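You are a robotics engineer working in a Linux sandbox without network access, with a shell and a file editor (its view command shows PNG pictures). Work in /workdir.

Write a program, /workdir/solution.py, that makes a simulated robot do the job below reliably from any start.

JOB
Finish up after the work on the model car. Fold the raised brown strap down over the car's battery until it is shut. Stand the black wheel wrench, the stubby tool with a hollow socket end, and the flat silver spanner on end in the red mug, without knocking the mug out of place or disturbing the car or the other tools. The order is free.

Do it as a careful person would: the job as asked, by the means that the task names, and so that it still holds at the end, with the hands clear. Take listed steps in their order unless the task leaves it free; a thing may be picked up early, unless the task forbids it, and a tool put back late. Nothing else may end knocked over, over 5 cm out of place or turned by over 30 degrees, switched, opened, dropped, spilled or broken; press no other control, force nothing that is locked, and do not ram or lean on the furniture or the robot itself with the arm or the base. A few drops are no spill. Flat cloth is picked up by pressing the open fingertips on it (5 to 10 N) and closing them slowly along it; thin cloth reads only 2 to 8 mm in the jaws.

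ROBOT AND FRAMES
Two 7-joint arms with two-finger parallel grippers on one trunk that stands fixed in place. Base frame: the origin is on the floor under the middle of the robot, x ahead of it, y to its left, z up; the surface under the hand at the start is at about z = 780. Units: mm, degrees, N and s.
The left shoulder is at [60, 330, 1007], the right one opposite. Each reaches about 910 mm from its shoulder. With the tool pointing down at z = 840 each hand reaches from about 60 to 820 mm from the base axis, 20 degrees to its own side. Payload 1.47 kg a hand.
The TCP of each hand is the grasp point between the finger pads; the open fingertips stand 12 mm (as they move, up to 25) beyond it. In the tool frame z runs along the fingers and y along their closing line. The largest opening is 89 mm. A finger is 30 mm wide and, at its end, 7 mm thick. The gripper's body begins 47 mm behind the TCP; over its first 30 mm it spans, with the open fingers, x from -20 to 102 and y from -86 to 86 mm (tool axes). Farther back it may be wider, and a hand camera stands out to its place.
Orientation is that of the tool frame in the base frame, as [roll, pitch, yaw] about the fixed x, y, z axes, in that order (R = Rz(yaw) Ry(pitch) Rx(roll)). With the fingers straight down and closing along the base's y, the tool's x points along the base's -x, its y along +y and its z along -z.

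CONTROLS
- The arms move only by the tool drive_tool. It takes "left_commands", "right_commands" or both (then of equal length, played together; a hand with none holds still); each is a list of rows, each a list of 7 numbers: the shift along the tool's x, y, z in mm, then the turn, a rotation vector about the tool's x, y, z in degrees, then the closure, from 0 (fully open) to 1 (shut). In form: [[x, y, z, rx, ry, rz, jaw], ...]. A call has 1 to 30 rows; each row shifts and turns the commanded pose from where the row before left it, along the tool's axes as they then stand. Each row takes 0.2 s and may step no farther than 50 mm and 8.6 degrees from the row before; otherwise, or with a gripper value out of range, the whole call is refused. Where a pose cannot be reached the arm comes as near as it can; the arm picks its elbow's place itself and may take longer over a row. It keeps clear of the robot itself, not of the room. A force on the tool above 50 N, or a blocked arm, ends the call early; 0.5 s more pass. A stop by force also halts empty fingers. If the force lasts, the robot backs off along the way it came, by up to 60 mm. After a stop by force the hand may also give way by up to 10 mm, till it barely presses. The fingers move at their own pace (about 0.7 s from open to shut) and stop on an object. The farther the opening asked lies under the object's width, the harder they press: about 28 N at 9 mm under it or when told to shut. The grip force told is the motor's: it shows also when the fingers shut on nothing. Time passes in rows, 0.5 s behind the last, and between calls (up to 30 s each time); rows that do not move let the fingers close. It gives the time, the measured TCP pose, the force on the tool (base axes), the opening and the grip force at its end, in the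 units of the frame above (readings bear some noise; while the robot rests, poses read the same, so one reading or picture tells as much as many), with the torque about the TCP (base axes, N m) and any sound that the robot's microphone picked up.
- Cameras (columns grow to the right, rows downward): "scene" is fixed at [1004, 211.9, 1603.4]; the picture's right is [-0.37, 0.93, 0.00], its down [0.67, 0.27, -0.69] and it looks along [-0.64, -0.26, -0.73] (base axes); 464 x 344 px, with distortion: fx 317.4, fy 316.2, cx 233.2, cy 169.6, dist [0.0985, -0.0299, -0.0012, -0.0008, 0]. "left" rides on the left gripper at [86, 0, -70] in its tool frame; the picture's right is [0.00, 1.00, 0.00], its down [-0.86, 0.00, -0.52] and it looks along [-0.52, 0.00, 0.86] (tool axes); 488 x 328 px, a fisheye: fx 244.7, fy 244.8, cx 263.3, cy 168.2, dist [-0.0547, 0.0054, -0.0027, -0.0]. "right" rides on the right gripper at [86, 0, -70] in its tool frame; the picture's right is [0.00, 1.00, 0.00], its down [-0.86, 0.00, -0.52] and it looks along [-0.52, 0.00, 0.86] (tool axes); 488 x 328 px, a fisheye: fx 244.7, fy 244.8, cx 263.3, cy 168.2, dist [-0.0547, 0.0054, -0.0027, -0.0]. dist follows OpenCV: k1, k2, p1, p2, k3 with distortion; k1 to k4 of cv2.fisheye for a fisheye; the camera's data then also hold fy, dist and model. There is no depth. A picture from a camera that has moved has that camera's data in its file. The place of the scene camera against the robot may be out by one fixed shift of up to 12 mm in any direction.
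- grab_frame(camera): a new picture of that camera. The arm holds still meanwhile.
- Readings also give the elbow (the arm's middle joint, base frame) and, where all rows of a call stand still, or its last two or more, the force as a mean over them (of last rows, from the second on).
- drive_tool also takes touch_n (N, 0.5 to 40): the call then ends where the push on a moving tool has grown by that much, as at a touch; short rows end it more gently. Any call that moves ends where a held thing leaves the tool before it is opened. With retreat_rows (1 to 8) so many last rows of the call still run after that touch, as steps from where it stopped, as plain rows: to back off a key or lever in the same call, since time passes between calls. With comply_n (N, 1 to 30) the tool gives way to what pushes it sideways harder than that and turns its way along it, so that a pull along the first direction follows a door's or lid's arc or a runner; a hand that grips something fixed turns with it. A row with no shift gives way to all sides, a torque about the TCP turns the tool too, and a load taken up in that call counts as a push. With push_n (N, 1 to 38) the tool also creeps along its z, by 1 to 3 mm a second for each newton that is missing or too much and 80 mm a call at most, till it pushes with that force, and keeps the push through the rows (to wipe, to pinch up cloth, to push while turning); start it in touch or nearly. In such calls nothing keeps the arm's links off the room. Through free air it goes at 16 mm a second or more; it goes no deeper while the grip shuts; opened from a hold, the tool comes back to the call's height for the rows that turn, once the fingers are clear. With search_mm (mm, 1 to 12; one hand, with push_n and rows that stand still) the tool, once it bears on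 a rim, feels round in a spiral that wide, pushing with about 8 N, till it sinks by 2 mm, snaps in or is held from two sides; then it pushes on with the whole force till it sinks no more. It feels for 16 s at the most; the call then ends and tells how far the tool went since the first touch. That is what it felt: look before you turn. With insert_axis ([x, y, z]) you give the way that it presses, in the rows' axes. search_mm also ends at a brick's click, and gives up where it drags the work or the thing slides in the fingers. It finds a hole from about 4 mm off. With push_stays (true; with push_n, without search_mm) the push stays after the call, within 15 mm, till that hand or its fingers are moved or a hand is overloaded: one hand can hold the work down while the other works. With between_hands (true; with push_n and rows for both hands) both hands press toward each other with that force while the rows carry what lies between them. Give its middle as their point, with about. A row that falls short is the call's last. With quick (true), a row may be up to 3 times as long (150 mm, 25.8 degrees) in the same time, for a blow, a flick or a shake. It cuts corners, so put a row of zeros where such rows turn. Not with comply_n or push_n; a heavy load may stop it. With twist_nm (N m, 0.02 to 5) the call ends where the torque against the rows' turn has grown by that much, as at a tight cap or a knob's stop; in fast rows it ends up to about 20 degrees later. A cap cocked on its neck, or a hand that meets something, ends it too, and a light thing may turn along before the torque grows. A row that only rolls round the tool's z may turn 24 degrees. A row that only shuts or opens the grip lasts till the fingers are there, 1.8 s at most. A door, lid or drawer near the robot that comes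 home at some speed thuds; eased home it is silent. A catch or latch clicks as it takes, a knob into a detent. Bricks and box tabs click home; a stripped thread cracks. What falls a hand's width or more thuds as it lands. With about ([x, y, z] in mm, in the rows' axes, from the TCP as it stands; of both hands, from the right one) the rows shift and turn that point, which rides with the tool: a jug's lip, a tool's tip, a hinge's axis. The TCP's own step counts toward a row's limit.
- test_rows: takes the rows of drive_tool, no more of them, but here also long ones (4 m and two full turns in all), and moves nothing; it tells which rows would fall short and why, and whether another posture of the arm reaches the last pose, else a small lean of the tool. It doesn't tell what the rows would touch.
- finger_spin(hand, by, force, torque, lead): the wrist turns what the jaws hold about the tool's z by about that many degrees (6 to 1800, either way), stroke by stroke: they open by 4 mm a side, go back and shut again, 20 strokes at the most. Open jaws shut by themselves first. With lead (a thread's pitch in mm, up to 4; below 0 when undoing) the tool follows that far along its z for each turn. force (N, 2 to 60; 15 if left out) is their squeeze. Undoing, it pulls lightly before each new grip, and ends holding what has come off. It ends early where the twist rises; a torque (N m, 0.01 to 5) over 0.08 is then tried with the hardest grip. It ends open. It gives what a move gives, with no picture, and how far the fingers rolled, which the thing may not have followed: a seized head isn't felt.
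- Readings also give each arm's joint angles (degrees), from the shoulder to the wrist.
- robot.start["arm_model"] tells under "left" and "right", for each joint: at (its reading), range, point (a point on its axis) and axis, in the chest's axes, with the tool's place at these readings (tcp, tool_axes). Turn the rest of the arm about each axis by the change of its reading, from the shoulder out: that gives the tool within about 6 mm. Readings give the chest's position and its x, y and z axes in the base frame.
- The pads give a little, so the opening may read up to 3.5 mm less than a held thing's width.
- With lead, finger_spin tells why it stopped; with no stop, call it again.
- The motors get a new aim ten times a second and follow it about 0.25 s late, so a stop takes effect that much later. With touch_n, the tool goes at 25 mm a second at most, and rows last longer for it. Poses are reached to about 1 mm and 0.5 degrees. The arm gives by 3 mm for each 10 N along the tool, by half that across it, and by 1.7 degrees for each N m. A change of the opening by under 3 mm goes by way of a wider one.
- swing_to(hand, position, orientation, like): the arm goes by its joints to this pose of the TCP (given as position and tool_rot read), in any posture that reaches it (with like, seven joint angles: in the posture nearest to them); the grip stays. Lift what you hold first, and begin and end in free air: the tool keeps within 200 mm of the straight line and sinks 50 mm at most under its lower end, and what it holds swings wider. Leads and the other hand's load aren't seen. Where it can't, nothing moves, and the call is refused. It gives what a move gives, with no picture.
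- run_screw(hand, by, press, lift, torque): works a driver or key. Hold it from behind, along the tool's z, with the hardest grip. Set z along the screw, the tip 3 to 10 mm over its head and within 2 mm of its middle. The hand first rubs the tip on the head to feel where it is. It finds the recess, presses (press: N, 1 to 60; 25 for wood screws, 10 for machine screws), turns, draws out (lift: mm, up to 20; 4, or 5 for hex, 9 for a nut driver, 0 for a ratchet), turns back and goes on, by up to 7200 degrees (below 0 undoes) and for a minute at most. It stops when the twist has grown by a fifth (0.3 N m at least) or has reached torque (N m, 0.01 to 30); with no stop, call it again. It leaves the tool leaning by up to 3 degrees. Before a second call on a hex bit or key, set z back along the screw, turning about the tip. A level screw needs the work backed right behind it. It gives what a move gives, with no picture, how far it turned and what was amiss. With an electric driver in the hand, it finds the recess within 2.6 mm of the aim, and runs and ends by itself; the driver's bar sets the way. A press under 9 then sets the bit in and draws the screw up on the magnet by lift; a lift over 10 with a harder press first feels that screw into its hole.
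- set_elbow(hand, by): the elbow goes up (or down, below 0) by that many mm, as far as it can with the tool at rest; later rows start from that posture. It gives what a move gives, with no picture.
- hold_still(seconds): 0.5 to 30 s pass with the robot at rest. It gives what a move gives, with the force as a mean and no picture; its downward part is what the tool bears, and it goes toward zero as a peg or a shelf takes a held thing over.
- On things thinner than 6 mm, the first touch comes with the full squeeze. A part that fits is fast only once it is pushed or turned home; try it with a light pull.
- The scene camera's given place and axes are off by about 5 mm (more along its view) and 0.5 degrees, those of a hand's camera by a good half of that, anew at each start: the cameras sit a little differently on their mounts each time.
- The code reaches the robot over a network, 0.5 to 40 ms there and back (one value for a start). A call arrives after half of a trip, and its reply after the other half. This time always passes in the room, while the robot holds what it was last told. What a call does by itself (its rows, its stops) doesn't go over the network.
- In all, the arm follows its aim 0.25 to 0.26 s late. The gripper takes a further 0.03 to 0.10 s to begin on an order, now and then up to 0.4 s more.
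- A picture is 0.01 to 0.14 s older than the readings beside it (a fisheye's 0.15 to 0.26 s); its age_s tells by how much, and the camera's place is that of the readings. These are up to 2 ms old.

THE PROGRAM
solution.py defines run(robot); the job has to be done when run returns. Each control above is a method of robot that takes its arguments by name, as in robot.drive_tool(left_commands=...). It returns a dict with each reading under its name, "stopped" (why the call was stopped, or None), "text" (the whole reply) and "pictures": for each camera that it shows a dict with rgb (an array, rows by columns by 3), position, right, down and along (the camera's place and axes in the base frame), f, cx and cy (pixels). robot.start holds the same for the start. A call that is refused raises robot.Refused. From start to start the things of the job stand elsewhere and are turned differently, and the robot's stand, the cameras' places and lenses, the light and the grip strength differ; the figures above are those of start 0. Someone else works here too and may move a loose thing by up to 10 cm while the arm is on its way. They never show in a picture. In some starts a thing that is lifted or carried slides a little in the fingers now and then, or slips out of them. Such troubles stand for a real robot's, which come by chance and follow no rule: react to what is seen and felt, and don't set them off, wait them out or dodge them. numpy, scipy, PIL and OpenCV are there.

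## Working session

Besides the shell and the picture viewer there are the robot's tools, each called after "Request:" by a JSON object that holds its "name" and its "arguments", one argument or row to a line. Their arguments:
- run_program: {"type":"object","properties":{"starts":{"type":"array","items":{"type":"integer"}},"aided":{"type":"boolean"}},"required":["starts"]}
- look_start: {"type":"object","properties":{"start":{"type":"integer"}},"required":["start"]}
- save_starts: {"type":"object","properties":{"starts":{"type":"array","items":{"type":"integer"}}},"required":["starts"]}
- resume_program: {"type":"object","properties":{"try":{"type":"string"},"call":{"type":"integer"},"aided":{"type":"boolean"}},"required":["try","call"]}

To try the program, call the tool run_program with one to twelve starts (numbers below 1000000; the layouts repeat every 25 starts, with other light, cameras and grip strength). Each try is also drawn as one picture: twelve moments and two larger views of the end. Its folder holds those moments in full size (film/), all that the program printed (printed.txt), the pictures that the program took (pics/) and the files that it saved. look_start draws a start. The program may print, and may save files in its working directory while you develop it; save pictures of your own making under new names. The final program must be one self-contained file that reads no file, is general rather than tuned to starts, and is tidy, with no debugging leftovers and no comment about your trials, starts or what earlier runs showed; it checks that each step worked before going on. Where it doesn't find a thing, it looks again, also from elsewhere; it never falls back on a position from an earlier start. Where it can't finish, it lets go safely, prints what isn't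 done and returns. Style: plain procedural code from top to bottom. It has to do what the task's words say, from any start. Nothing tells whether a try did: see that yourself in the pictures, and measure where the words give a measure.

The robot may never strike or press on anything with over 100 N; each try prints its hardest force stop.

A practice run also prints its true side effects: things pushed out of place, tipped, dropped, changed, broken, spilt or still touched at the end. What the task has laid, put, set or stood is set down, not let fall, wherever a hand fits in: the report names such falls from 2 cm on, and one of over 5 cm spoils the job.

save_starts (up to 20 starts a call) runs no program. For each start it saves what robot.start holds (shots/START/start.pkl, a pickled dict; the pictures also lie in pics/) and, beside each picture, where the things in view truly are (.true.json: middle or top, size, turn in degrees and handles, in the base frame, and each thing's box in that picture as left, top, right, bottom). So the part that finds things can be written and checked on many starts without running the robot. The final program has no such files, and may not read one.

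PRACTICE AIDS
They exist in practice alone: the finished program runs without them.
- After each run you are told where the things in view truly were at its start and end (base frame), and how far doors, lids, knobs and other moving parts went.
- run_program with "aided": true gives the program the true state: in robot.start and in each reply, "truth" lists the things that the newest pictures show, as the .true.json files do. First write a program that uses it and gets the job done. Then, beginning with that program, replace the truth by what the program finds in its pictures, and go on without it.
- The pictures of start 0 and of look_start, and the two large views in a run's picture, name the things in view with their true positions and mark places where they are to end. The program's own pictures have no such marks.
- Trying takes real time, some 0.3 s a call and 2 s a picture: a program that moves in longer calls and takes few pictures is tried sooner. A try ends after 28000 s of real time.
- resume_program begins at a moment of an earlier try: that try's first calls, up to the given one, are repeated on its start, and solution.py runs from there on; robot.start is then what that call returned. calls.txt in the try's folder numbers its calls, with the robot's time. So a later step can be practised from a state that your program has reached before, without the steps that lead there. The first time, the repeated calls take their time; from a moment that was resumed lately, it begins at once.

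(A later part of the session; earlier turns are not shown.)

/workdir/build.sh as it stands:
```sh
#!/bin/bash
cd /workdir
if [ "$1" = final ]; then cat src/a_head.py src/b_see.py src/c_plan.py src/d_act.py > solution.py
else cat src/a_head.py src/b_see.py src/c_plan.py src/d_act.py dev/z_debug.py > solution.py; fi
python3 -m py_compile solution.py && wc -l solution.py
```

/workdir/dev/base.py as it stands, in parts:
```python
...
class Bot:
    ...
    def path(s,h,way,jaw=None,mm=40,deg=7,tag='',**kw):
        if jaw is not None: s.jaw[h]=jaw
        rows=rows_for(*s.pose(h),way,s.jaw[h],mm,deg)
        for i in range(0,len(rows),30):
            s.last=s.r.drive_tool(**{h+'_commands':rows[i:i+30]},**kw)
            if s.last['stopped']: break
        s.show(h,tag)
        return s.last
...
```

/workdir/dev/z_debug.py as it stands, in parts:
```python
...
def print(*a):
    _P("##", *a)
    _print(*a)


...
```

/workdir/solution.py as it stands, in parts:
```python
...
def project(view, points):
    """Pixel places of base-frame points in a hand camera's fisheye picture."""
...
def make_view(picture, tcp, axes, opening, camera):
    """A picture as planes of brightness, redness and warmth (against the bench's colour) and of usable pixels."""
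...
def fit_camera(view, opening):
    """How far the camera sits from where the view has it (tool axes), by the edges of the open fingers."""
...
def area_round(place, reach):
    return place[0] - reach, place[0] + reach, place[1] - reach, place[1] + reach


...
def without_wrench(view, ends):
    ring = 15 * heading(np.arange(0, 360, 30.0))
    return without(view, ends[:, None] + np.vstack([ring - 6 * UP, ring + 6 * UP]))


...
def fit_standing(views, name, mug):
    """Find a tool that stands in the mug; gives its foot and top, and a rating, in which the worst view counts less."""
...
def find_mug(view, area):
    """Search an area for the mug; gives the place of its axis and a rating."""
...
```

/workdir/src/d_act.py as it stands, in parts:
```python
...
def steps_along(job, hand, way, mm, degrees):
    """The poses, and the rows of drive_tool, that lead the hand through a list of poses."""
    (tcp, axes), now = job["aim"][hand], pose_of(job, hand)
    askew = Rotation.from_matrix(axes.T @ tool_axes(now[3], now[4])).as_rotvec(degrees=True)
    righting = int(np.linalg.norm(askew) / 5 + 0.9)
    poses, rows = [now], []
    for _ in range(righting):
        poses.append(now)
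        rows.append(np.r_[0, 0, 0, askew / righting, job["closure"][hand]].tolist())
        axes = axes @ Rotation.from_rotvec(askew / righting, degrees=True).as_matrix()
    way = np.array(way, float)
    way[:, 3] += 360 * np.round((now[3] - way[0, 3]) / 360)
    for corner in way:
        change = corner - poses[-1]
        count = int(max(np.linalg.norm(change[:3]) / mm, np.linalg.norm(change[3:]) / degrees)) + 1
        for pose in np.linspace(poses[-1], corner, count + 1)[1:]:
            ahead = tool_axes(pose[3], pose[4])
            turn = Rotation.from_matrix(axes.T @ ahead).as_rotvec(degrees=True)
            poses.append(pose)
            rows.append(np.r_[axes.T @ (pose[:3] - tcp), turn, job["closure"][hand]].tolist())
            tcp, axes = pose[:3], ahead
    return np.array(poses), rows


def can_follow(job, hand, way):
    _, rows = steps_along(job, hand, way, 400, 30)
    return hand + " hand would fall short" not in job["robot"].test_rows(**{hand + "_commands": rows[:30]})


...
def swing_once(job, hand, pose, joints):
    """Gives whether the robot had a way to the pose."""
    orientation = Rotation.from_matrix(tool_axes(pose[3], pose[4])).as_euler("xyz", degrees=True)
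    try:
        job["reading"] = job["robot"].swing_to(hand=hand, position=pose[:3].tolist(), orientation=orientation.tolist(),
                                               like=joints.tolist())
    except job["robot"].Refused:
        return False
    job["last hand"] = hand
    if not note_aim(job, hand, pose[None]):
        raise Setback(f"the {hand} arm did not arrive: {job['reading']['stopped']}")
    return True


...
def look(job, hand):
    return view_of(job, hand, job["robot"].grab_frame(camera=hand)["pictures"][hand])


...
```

View /tmp/m210.png

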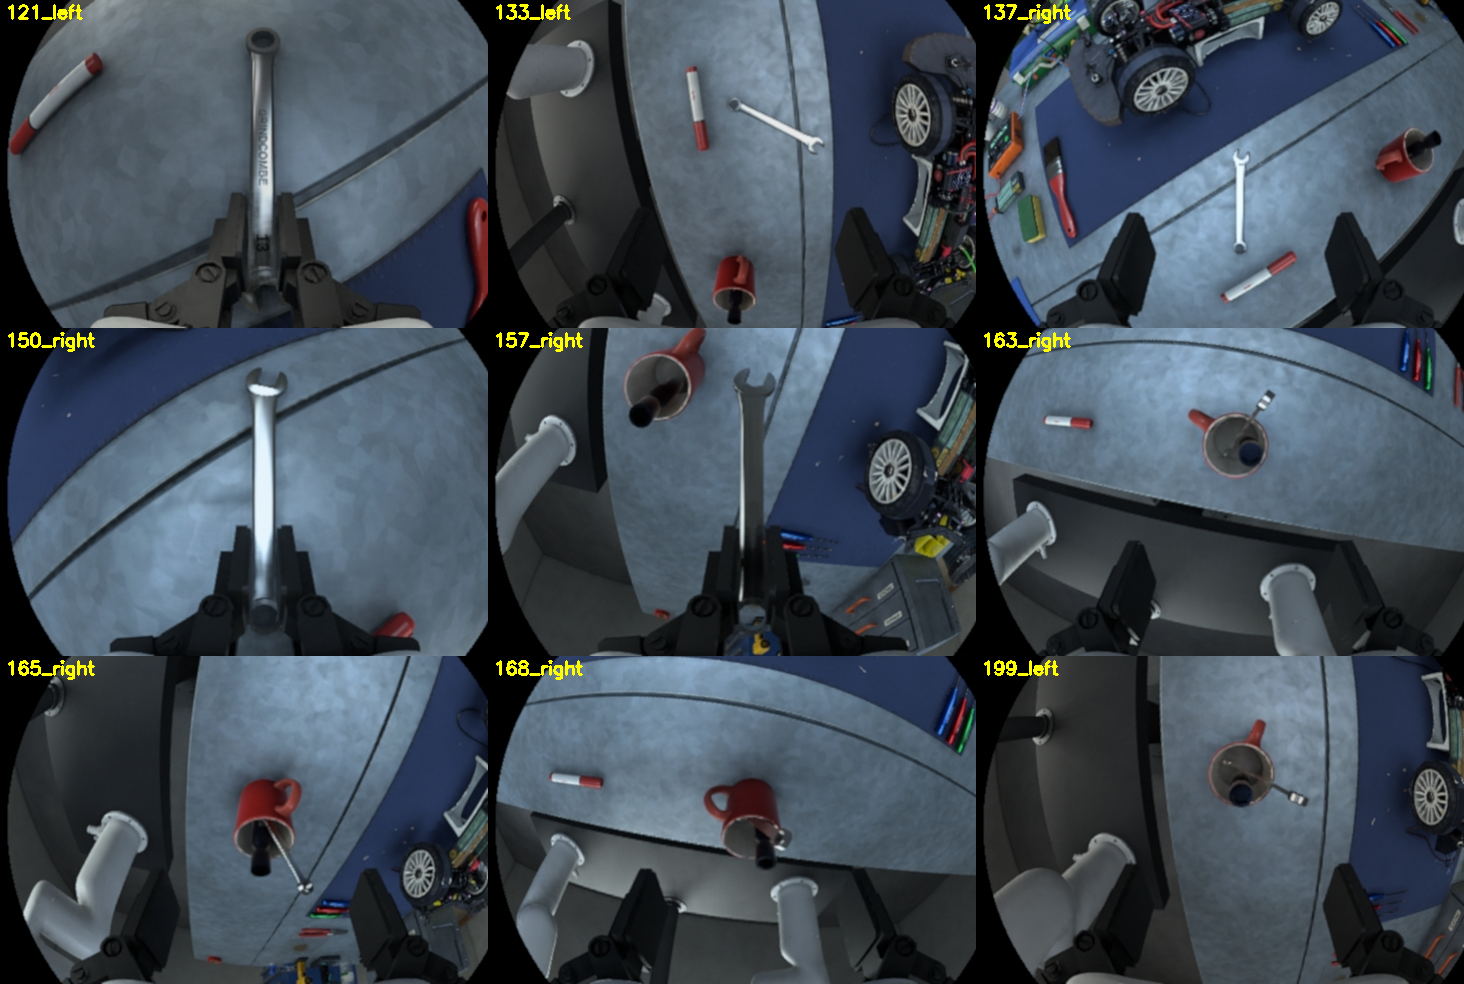

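```bash
cd /workdir && ./build.sh
```

```text
1812 solution.py
```

Request:
{"name": "run_program", "arguments": {
  "starts": [210,213],
  "aided": true
}}

```text
start 210: the program ran to its end; ended at 239 s after 124 calls; force stops 0; side effects: none; picture: runs/018_start210/film.png
truly, at the start (base frame, mm): wheel wrench middle [400.0, -303.0, 793.0], turned -141.0 degrees; mug middle [360.0, -134.0, 827.0], turned 67.0 degrees; car stand middle [792.0, -16.0, 818.0], turned -90.0 degrees; spanner middle [469.0, 323.0, 784.0], turned -27.0 degrees; left battery strap middle [753.0, -108.0, 953.0], turned to 60.0 degrees (shut 0.0, open 100.0); marker pen middle [340.0, 180.0, 789.0], turned -90.0 degrees; front left wheel middle [672.0, 154.0, 880.0], turned -90.0 degrees; front left tyre warmer middle [672.0, 154.0, 879.0], turned -90.0 degrees; rear left body pad middle [700.0, -234.0, 955.0], turned to -0.0 degrees (shut -12.0, open 12.0); front left steering knuckle middle [682.0, 154.0, 882.0], turned to 0.0 degrees (shut -18.0, open 18.0)
truly, at the end (base frame, mm): wheel wrench middle [339.0, -167.0, 850.0], turned 62.0 degrees; mug middle [359.0, -135.0, 827.0], turned 67.0 degrees; car stand middle [792.0, -16.0, 818.0], turned -90.0 degrees; spanner middle [373.0, -130.0, 869.0], turned 40.0 degrees; left battery strap middle [754.0, -65.0, 881.0], turned to -0.0 degrees (shut 0.0, open 100.0)
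truly, parts that move: left battery strap turns from 0 (shut) to 100 (open) degrees: 60 at the start, -0 to 60 on the way, -0 at the end; rear left body pad turns from -12 (shut) to 12 (open) degrees: -0 at the start, -0 to -0 on the way, -0 at the end; front left steering knuckle turns from -18 (shut) to 18 (open) degrees: 0 at the start, 0 to 0 on the way, 0 at the end; rear right body pad turns from -12 (shut) to 12 (open) degrees: -0 at the start, -0 to -0 on the way, -0 at the end; right battery strap turns from 0 (shut) to 100 (open) degrees: -0 at the start, -0 to -0 on the way, -0 at the end; motor fan rotor turns from 0 (shut) to 360 (open) degrees: 0 at the start, 0 to 0 on the way, -0 at the end; front left wheel hub turns from 0 (shut) to 360 (open) degrees: -0 at the start, -0 to -0 on the way, -0 at the end; rear left wheel hub turns from 0 (shut) to 360 (open) degrees: 0 at the start, 0 to 0 on the way, 0 at the end
Wrench: the wrench has moved
The strap is shut and both tools stand in the mug.

start 213: the program ran to its end; ended at 274 s after 132 calls; force stops 0; side effects: none; picture: runs/018_start213/film.png
truly, at the start (base frame, mm): wheel wrench middle [209.0, -206.0, 793.0], turned -94.0 degrees; mug middle [321.0, -120.0, 827.0], turned -162.0 degrees; car stand middle [742.0, 84.0, 818.0], turned -90.0 degrees; spanner middle [348.0, 331.0, 784.0], turned -103.0 degrees; left battery strap middle [704.0, -8.0, 953.0], turned to 60.0 degrees (shut 0.0, open 100.0); rear left body pad middle [650.0, -134.0, 955.0], turned to -0.0 degrees (shut -12.0, open 12.0); front left wheel nut middle [600.0, 254.0, 880.0], turned -90.0 degrees; marker pen middle [290.0, 280.0, 789.0], turned -90.0 degrees; front left wheel middle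 [622.0, 254.0, 880.0], turned -90.0 degrees; front left tyre warmer middle [622.0, 254.0, 879.0], turned -90.0 degrees; front left steering knuckle middle [632.0, 254.0, 882.0], turned to 0.0 degrees (shut -18.0, open 18.0); rear left wheel middle [622.0, -76.0, 880.0], turned -90.0 degrees; rear left tyre warmer middle [621.0, -76.0, 879.0], turned -90.0 degrees; motor fan rotor middle [679.0, 150.0, 876.0], turned to 0.0 degrees (shut 0.0, open 360.0); black battery plug middle [689.0, 96.0, 888.0], turned -90.0 degrees; front left body pad middle [690.0, 337.0, 922.0], turned to -0.0 degrees (shut -12.0, open 12.0)
truly, at the end (base frame, mm): wheel wrench middle [321.0, -121.0, 850.0], turned -161.0 degrees; mug middle [321.0, -120.0, 827.0], turned -162.0 degrees; car stand middle [742.0, 84.0, 818.0], turned -90.0 degrees; spanner middle [359.0, -93.0, 868.0], turned -133.0 degrees; left battery strap middle [704.0, 35.0, 881.0], turned to -0.0 degrees (shut 0.0, open 100.0)
truly, parts that move: left battery strap turns from 0 (shut) to 100 (open) degrees: 60 at the start, -0 to 60 on the way, -0 at the end; rear left body pad turns from -12 (shut) to 12 (open) degrees: -0 at the start, -0 to -0 on the way, -0 at the end; front left steering knuckle turns from -18 (shut) to 18 (open) degrees: 0 at the start, 0 to 0 on the way, 0 at the end; motor fan rotor turns from 0 (shut) to 360 (open) degrees: 0 at the start, 0 to 0 on the way, -0 at the end; front left body pad turns from -12 (shut) to 12 (open) degrees: -0 at the start, -0 to -0 on the way, -0 at the end; right battery strap turns from 0 (shut) to 100 (open) degrees: -0 at the start, -0 to -0 on the way, -0 at the end; rear right body pad turns from -12 (shut) to 12 (open) degrees: -0 at the start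, -0 to -0 on the way, -0 at the end; front left wheel hub turns from 0 (shut) to 360 (open) degrees: -0 at the start, -0 to -0 on the way, -0 at the end
The strap is shut and both tools stand in the mug.
```

```bash
cd /workdir && ./build.sh final; cat runs/017_start210/pics/163_right.json | head -c 900; echo; sed -n 85,172p runs/017_start213/calls.txt | tr '\n' ';' | sed 's/drive_tool/D/g;s/grab_frame/G/g;s/swing_to/S/g;s/test_rows/T/g;s/ s / /g'; ls runs/017_start213/pics | grep png | tr '\n' ' '
```

```text
1663 solution.py
{"position": [390.7, -148.3, 1170.1], "right": [0.2077, -0.9782, -0.0014], "down": [-0.9233, -0.1965, 0.3299], "along": [-0.323, -0.0672, -0.944], "f": 244.7, "cx": 263.3, "cy": 168.2, "fy": 244.8, "dist": [-0.0547, 0.0054, -0.0027, -0.0], "model": "fisheye", "age_s": 0.199}
85 180.0 S;86 180.0 G;87 182.1 S;88 182.1 G;89 189.1 S;90 195.0 S;91 196.1 D;92 196.1 G;93 199.6 T;94 200.7 D;95 202.4 D;96 202.4 G;97 203.4 T;98 204.7 D;99 206.2 D;100 208.1 S;101 209.2 D;102 209.2 G;103 214.4 S;104 214.4 G;105 217.4 T;106 218.5 D;107 220.2 D;108 220.2 G;109 223.5 D;110 223.5 G;111 226.8 D;112 229.5 D;113 230.2 D;114 231.1 D;115 231.1 G;116 233.2 D;117 234.7 D;118 236.5 T;119 243.0 D;120 243.7 D;121 244.7 T;122 251.3 D;123 252.2 D;124 253.1 D;125 258.1 D;126 259.2 D;127 259.2 T;128 260.6 D;129 262.6 D;130 265.0 S;131 266.1 D;132 266.1 G;133 275.9 S;134 275.9 G;135 278.4 T;136 279.5 D;137 281.2 D;138 281.2 G;139 284.2 D;140 284.2 G;141 287.5 D;142 290.3 D;143 291.0 D;144 292.1 D;145 292.1 G;146 294.0 D;147 295.5 D;148 298.1 T;149 304.4 D;150 304.4 G;151 305.9 T;152 308.4 D;153 308.4 G;154 313.4 D;155 313.4 G;156 318.0 D;157 318.0 G;158 322.1 D;159 325.2 D;160 326.3 D;161 328.6 D;162 328.8 T;163 330.1 D;164 331.2 D;165 333.0 S;166 334.1 D;167 334.1 G;168 337.5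 S;169 337.5 G;170 340.0 S;171 340.0 G;172 351.5 S;000_left.png 000_right.png 000_scene.png 004_right.png 006_right.png 008_right.png 023_right.png 025_right.png 027_right.png 031_left.png 036_left.png 061_right.png 064_right.png 068_right.png 071_right.png 077_right.png 084_right.png 087_right.png 089_right.png 092_right.png 103_right.png 106_right.png 108_right.png 113_left.png 117_left.png 124_left.png 126_left.png 131_left.png 133_left.png 139_left.png 158_left.png 161_left.png 165_left.png 167_left.png 173_left.png 178_left.png 182_left.png 184_left.png 186_left.png 197_left.png 199_left.png 201_left.png 
```

```bash
cd /workdir/dev && cat > t31.py <<'E'
import sys, json, glob, numpy as np, cv2
sys.path.insert(0, '/workdir')
import solution as S
np.set_printoptions(precision=2, suppress=True, linewidth=170)
def load(run, name, cams):
    p = f'/workdir/runs/{run}/pics/{name}'
    d = json.load(open(p + '.json')); d = {k: np.array(v) if isinstance(v, list) else v for k, v in d.items()}
    d['rgb'] = cv2.imread(p + '.png')[..., ::-1]
    cam_in_tool = np.column_stack([[0, 1, 0], [-0.857, 0, -0.515], [-0.515, 0, 0.857]])
    axes = np.column_stack([d['right'], d['down'], d['along']]) @ cam_in_tool.T
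    tcp = d['position'] - axes @ S.CAMERA
    cam = cams.setdefault(name.split('_')[1], {'shift': np.zeros(3), 'rating': .45})
    v = S.make_view(d, tcp, axes, 89, cam)
    sh, r = S.fit_camera(v, 89)
    if r > cam['rating']:
        cam.update(shift=cam['shift'] + sh, rating=r); v['position'] = v['position'] + axes @ sh
    v['rgb'] = d['rgb']
    return v
if __name__ == '__main__':
    run = '017_start210'; cams = {}
    for n in ('000_left', '000_right', '004_right', '108_left'): load(run, n, cams)
    sets = [('163_right', '165_right', '168_right'), ('171_right', '173_right', '175_right'), ('178_right', '180_right', '182_right'), ('199_left', '201_left', '204_left')]
    rows = []
    for s in sets:
        vs = [load(run, n, cams) for n in s]
        mug, r = S.find_mug(vs[0], S.area_round([352, -150], 100))
        w, rw = S.fit_standing(vs, 'wrench', mug)
        v2 = [S.without_wrench(v, w) for v in vs]
        e, rs = S.fit_standing(v2, 'spanner', mug)
        print(s, mug, round(r, 2), 'wrench', round(rw, 2), 'spanner', round(rs, 2), (e - np.r_[mug, 0]).ravel())
        ims = []
        for v in vs:
            c = S.project(v, np.r_[mug, 875.0]).astype(int); k = 4
            im = cv2.resize(np.ascontiguousarray(v['rgb'][..., ::-1]), None, fx=k, fy=k, interpolation=cv2.INTER_CUBIC)
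            for P, col in ((e, (0, 255, 0)), (w, (255, 255, 0))):
                for q in S.project(v, np.linspace(P[0], P[1], 8)): cv2.circle(im, tuple(((q + .5) * k).astype(int)), 2, col, -1)
            im = cv2.copyMakeBorder(im, 300, 300, 300, 300, 0)
            ims.append(cv2.resize(im[c[1] * k + 20:c[1] * k + 580, c[0] * k + 20:c[0] * k + 580], (380, 380), interpolation=cv2.INTER_AREA))
        rows.append(np.vstack(ims))
    cv2.imwrite('/tmp/st.png', np.hstack(rows))
E
python3 t31.py
```

```text
('163_right', '165_right', '168_right') [ 351.25 -150.  ] 0.49 wrench 0.4 spanner 0.21 [ 21.46 -25.05 789.    30.14  24.75 953.41]
('171_right', '173_right', '175_right') [ 351.25 -149.75] 0.47 wrench 0.32 spanner 0.23 [-13.46   7.05 789.    63.58 -21.21 940.16]
('178_right', '180_right', '182_right') [ 351.5  -149.75] 0.47 wrench 0.36 spanner 0.21 [  6.96 -23.58 789.    52.03  -2.93 953.7 ]
('199_left', '201_left', '204_left') [ 351.75 -149.25] 0.43 wrench 0.44 spanner 0.27 [-17.25   6.56 789.    62.46 -18.93 939.27]
```

View /tmp/st.png

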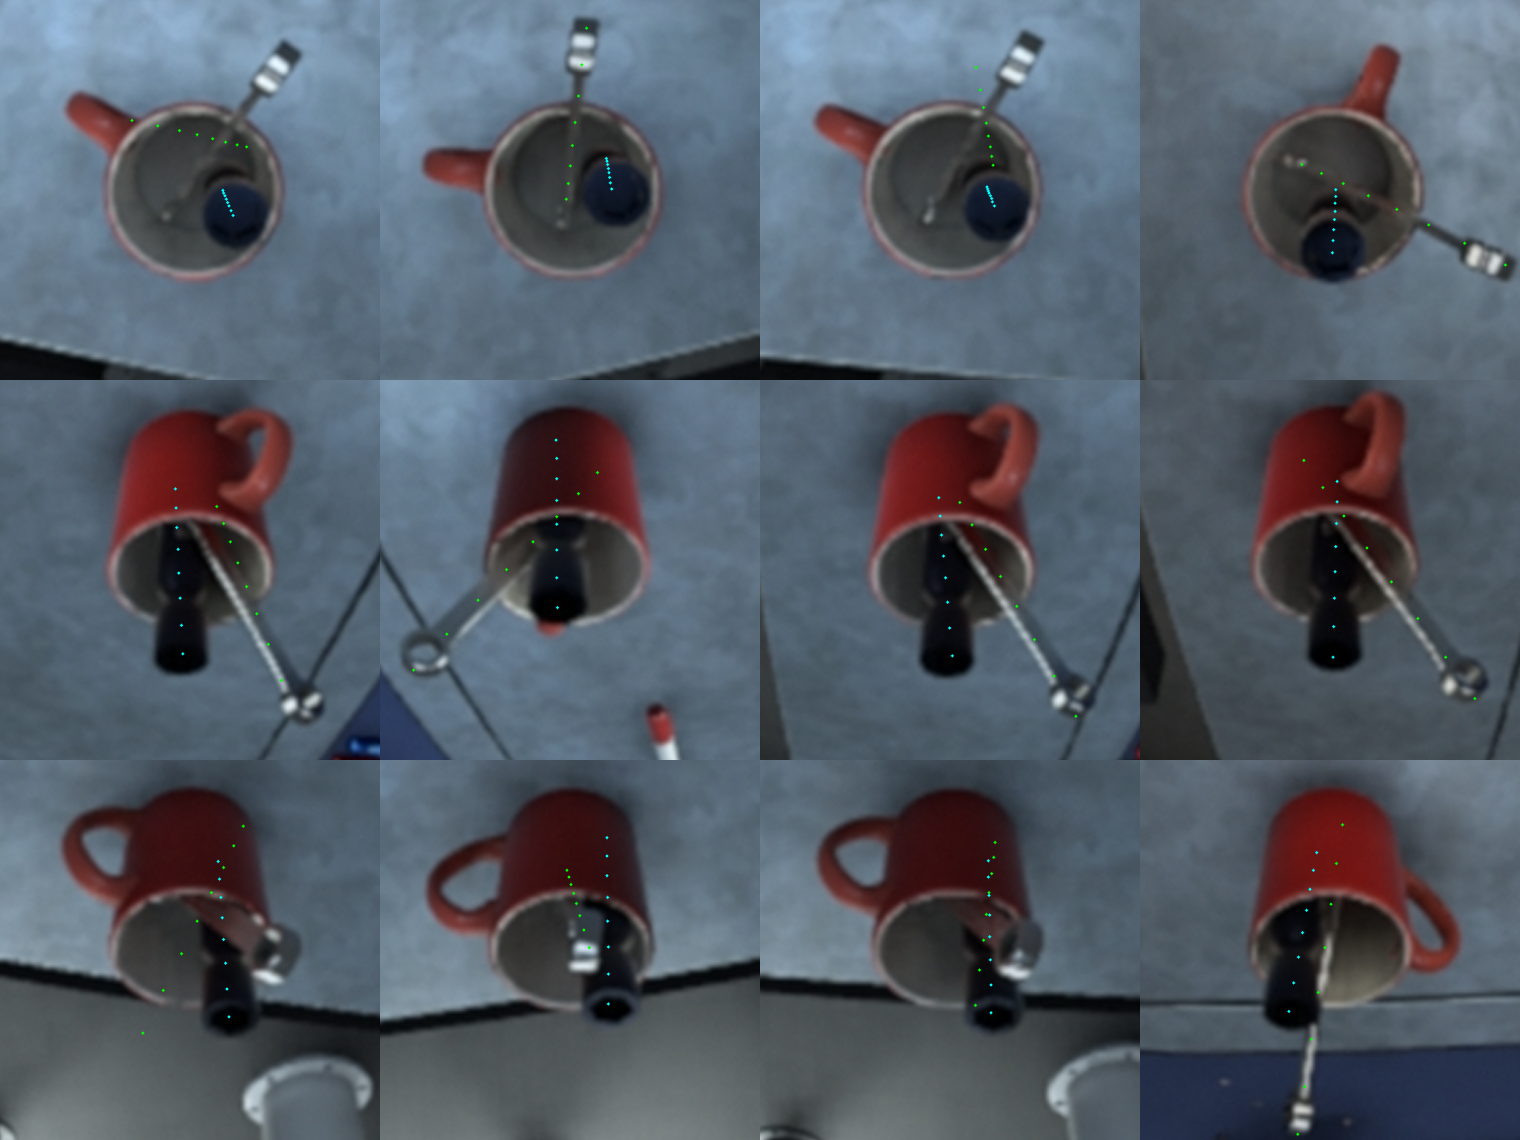

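```bash
cd /workdir && cmp solution.py dev/final_v1.py && echo same
```

```text
same
```

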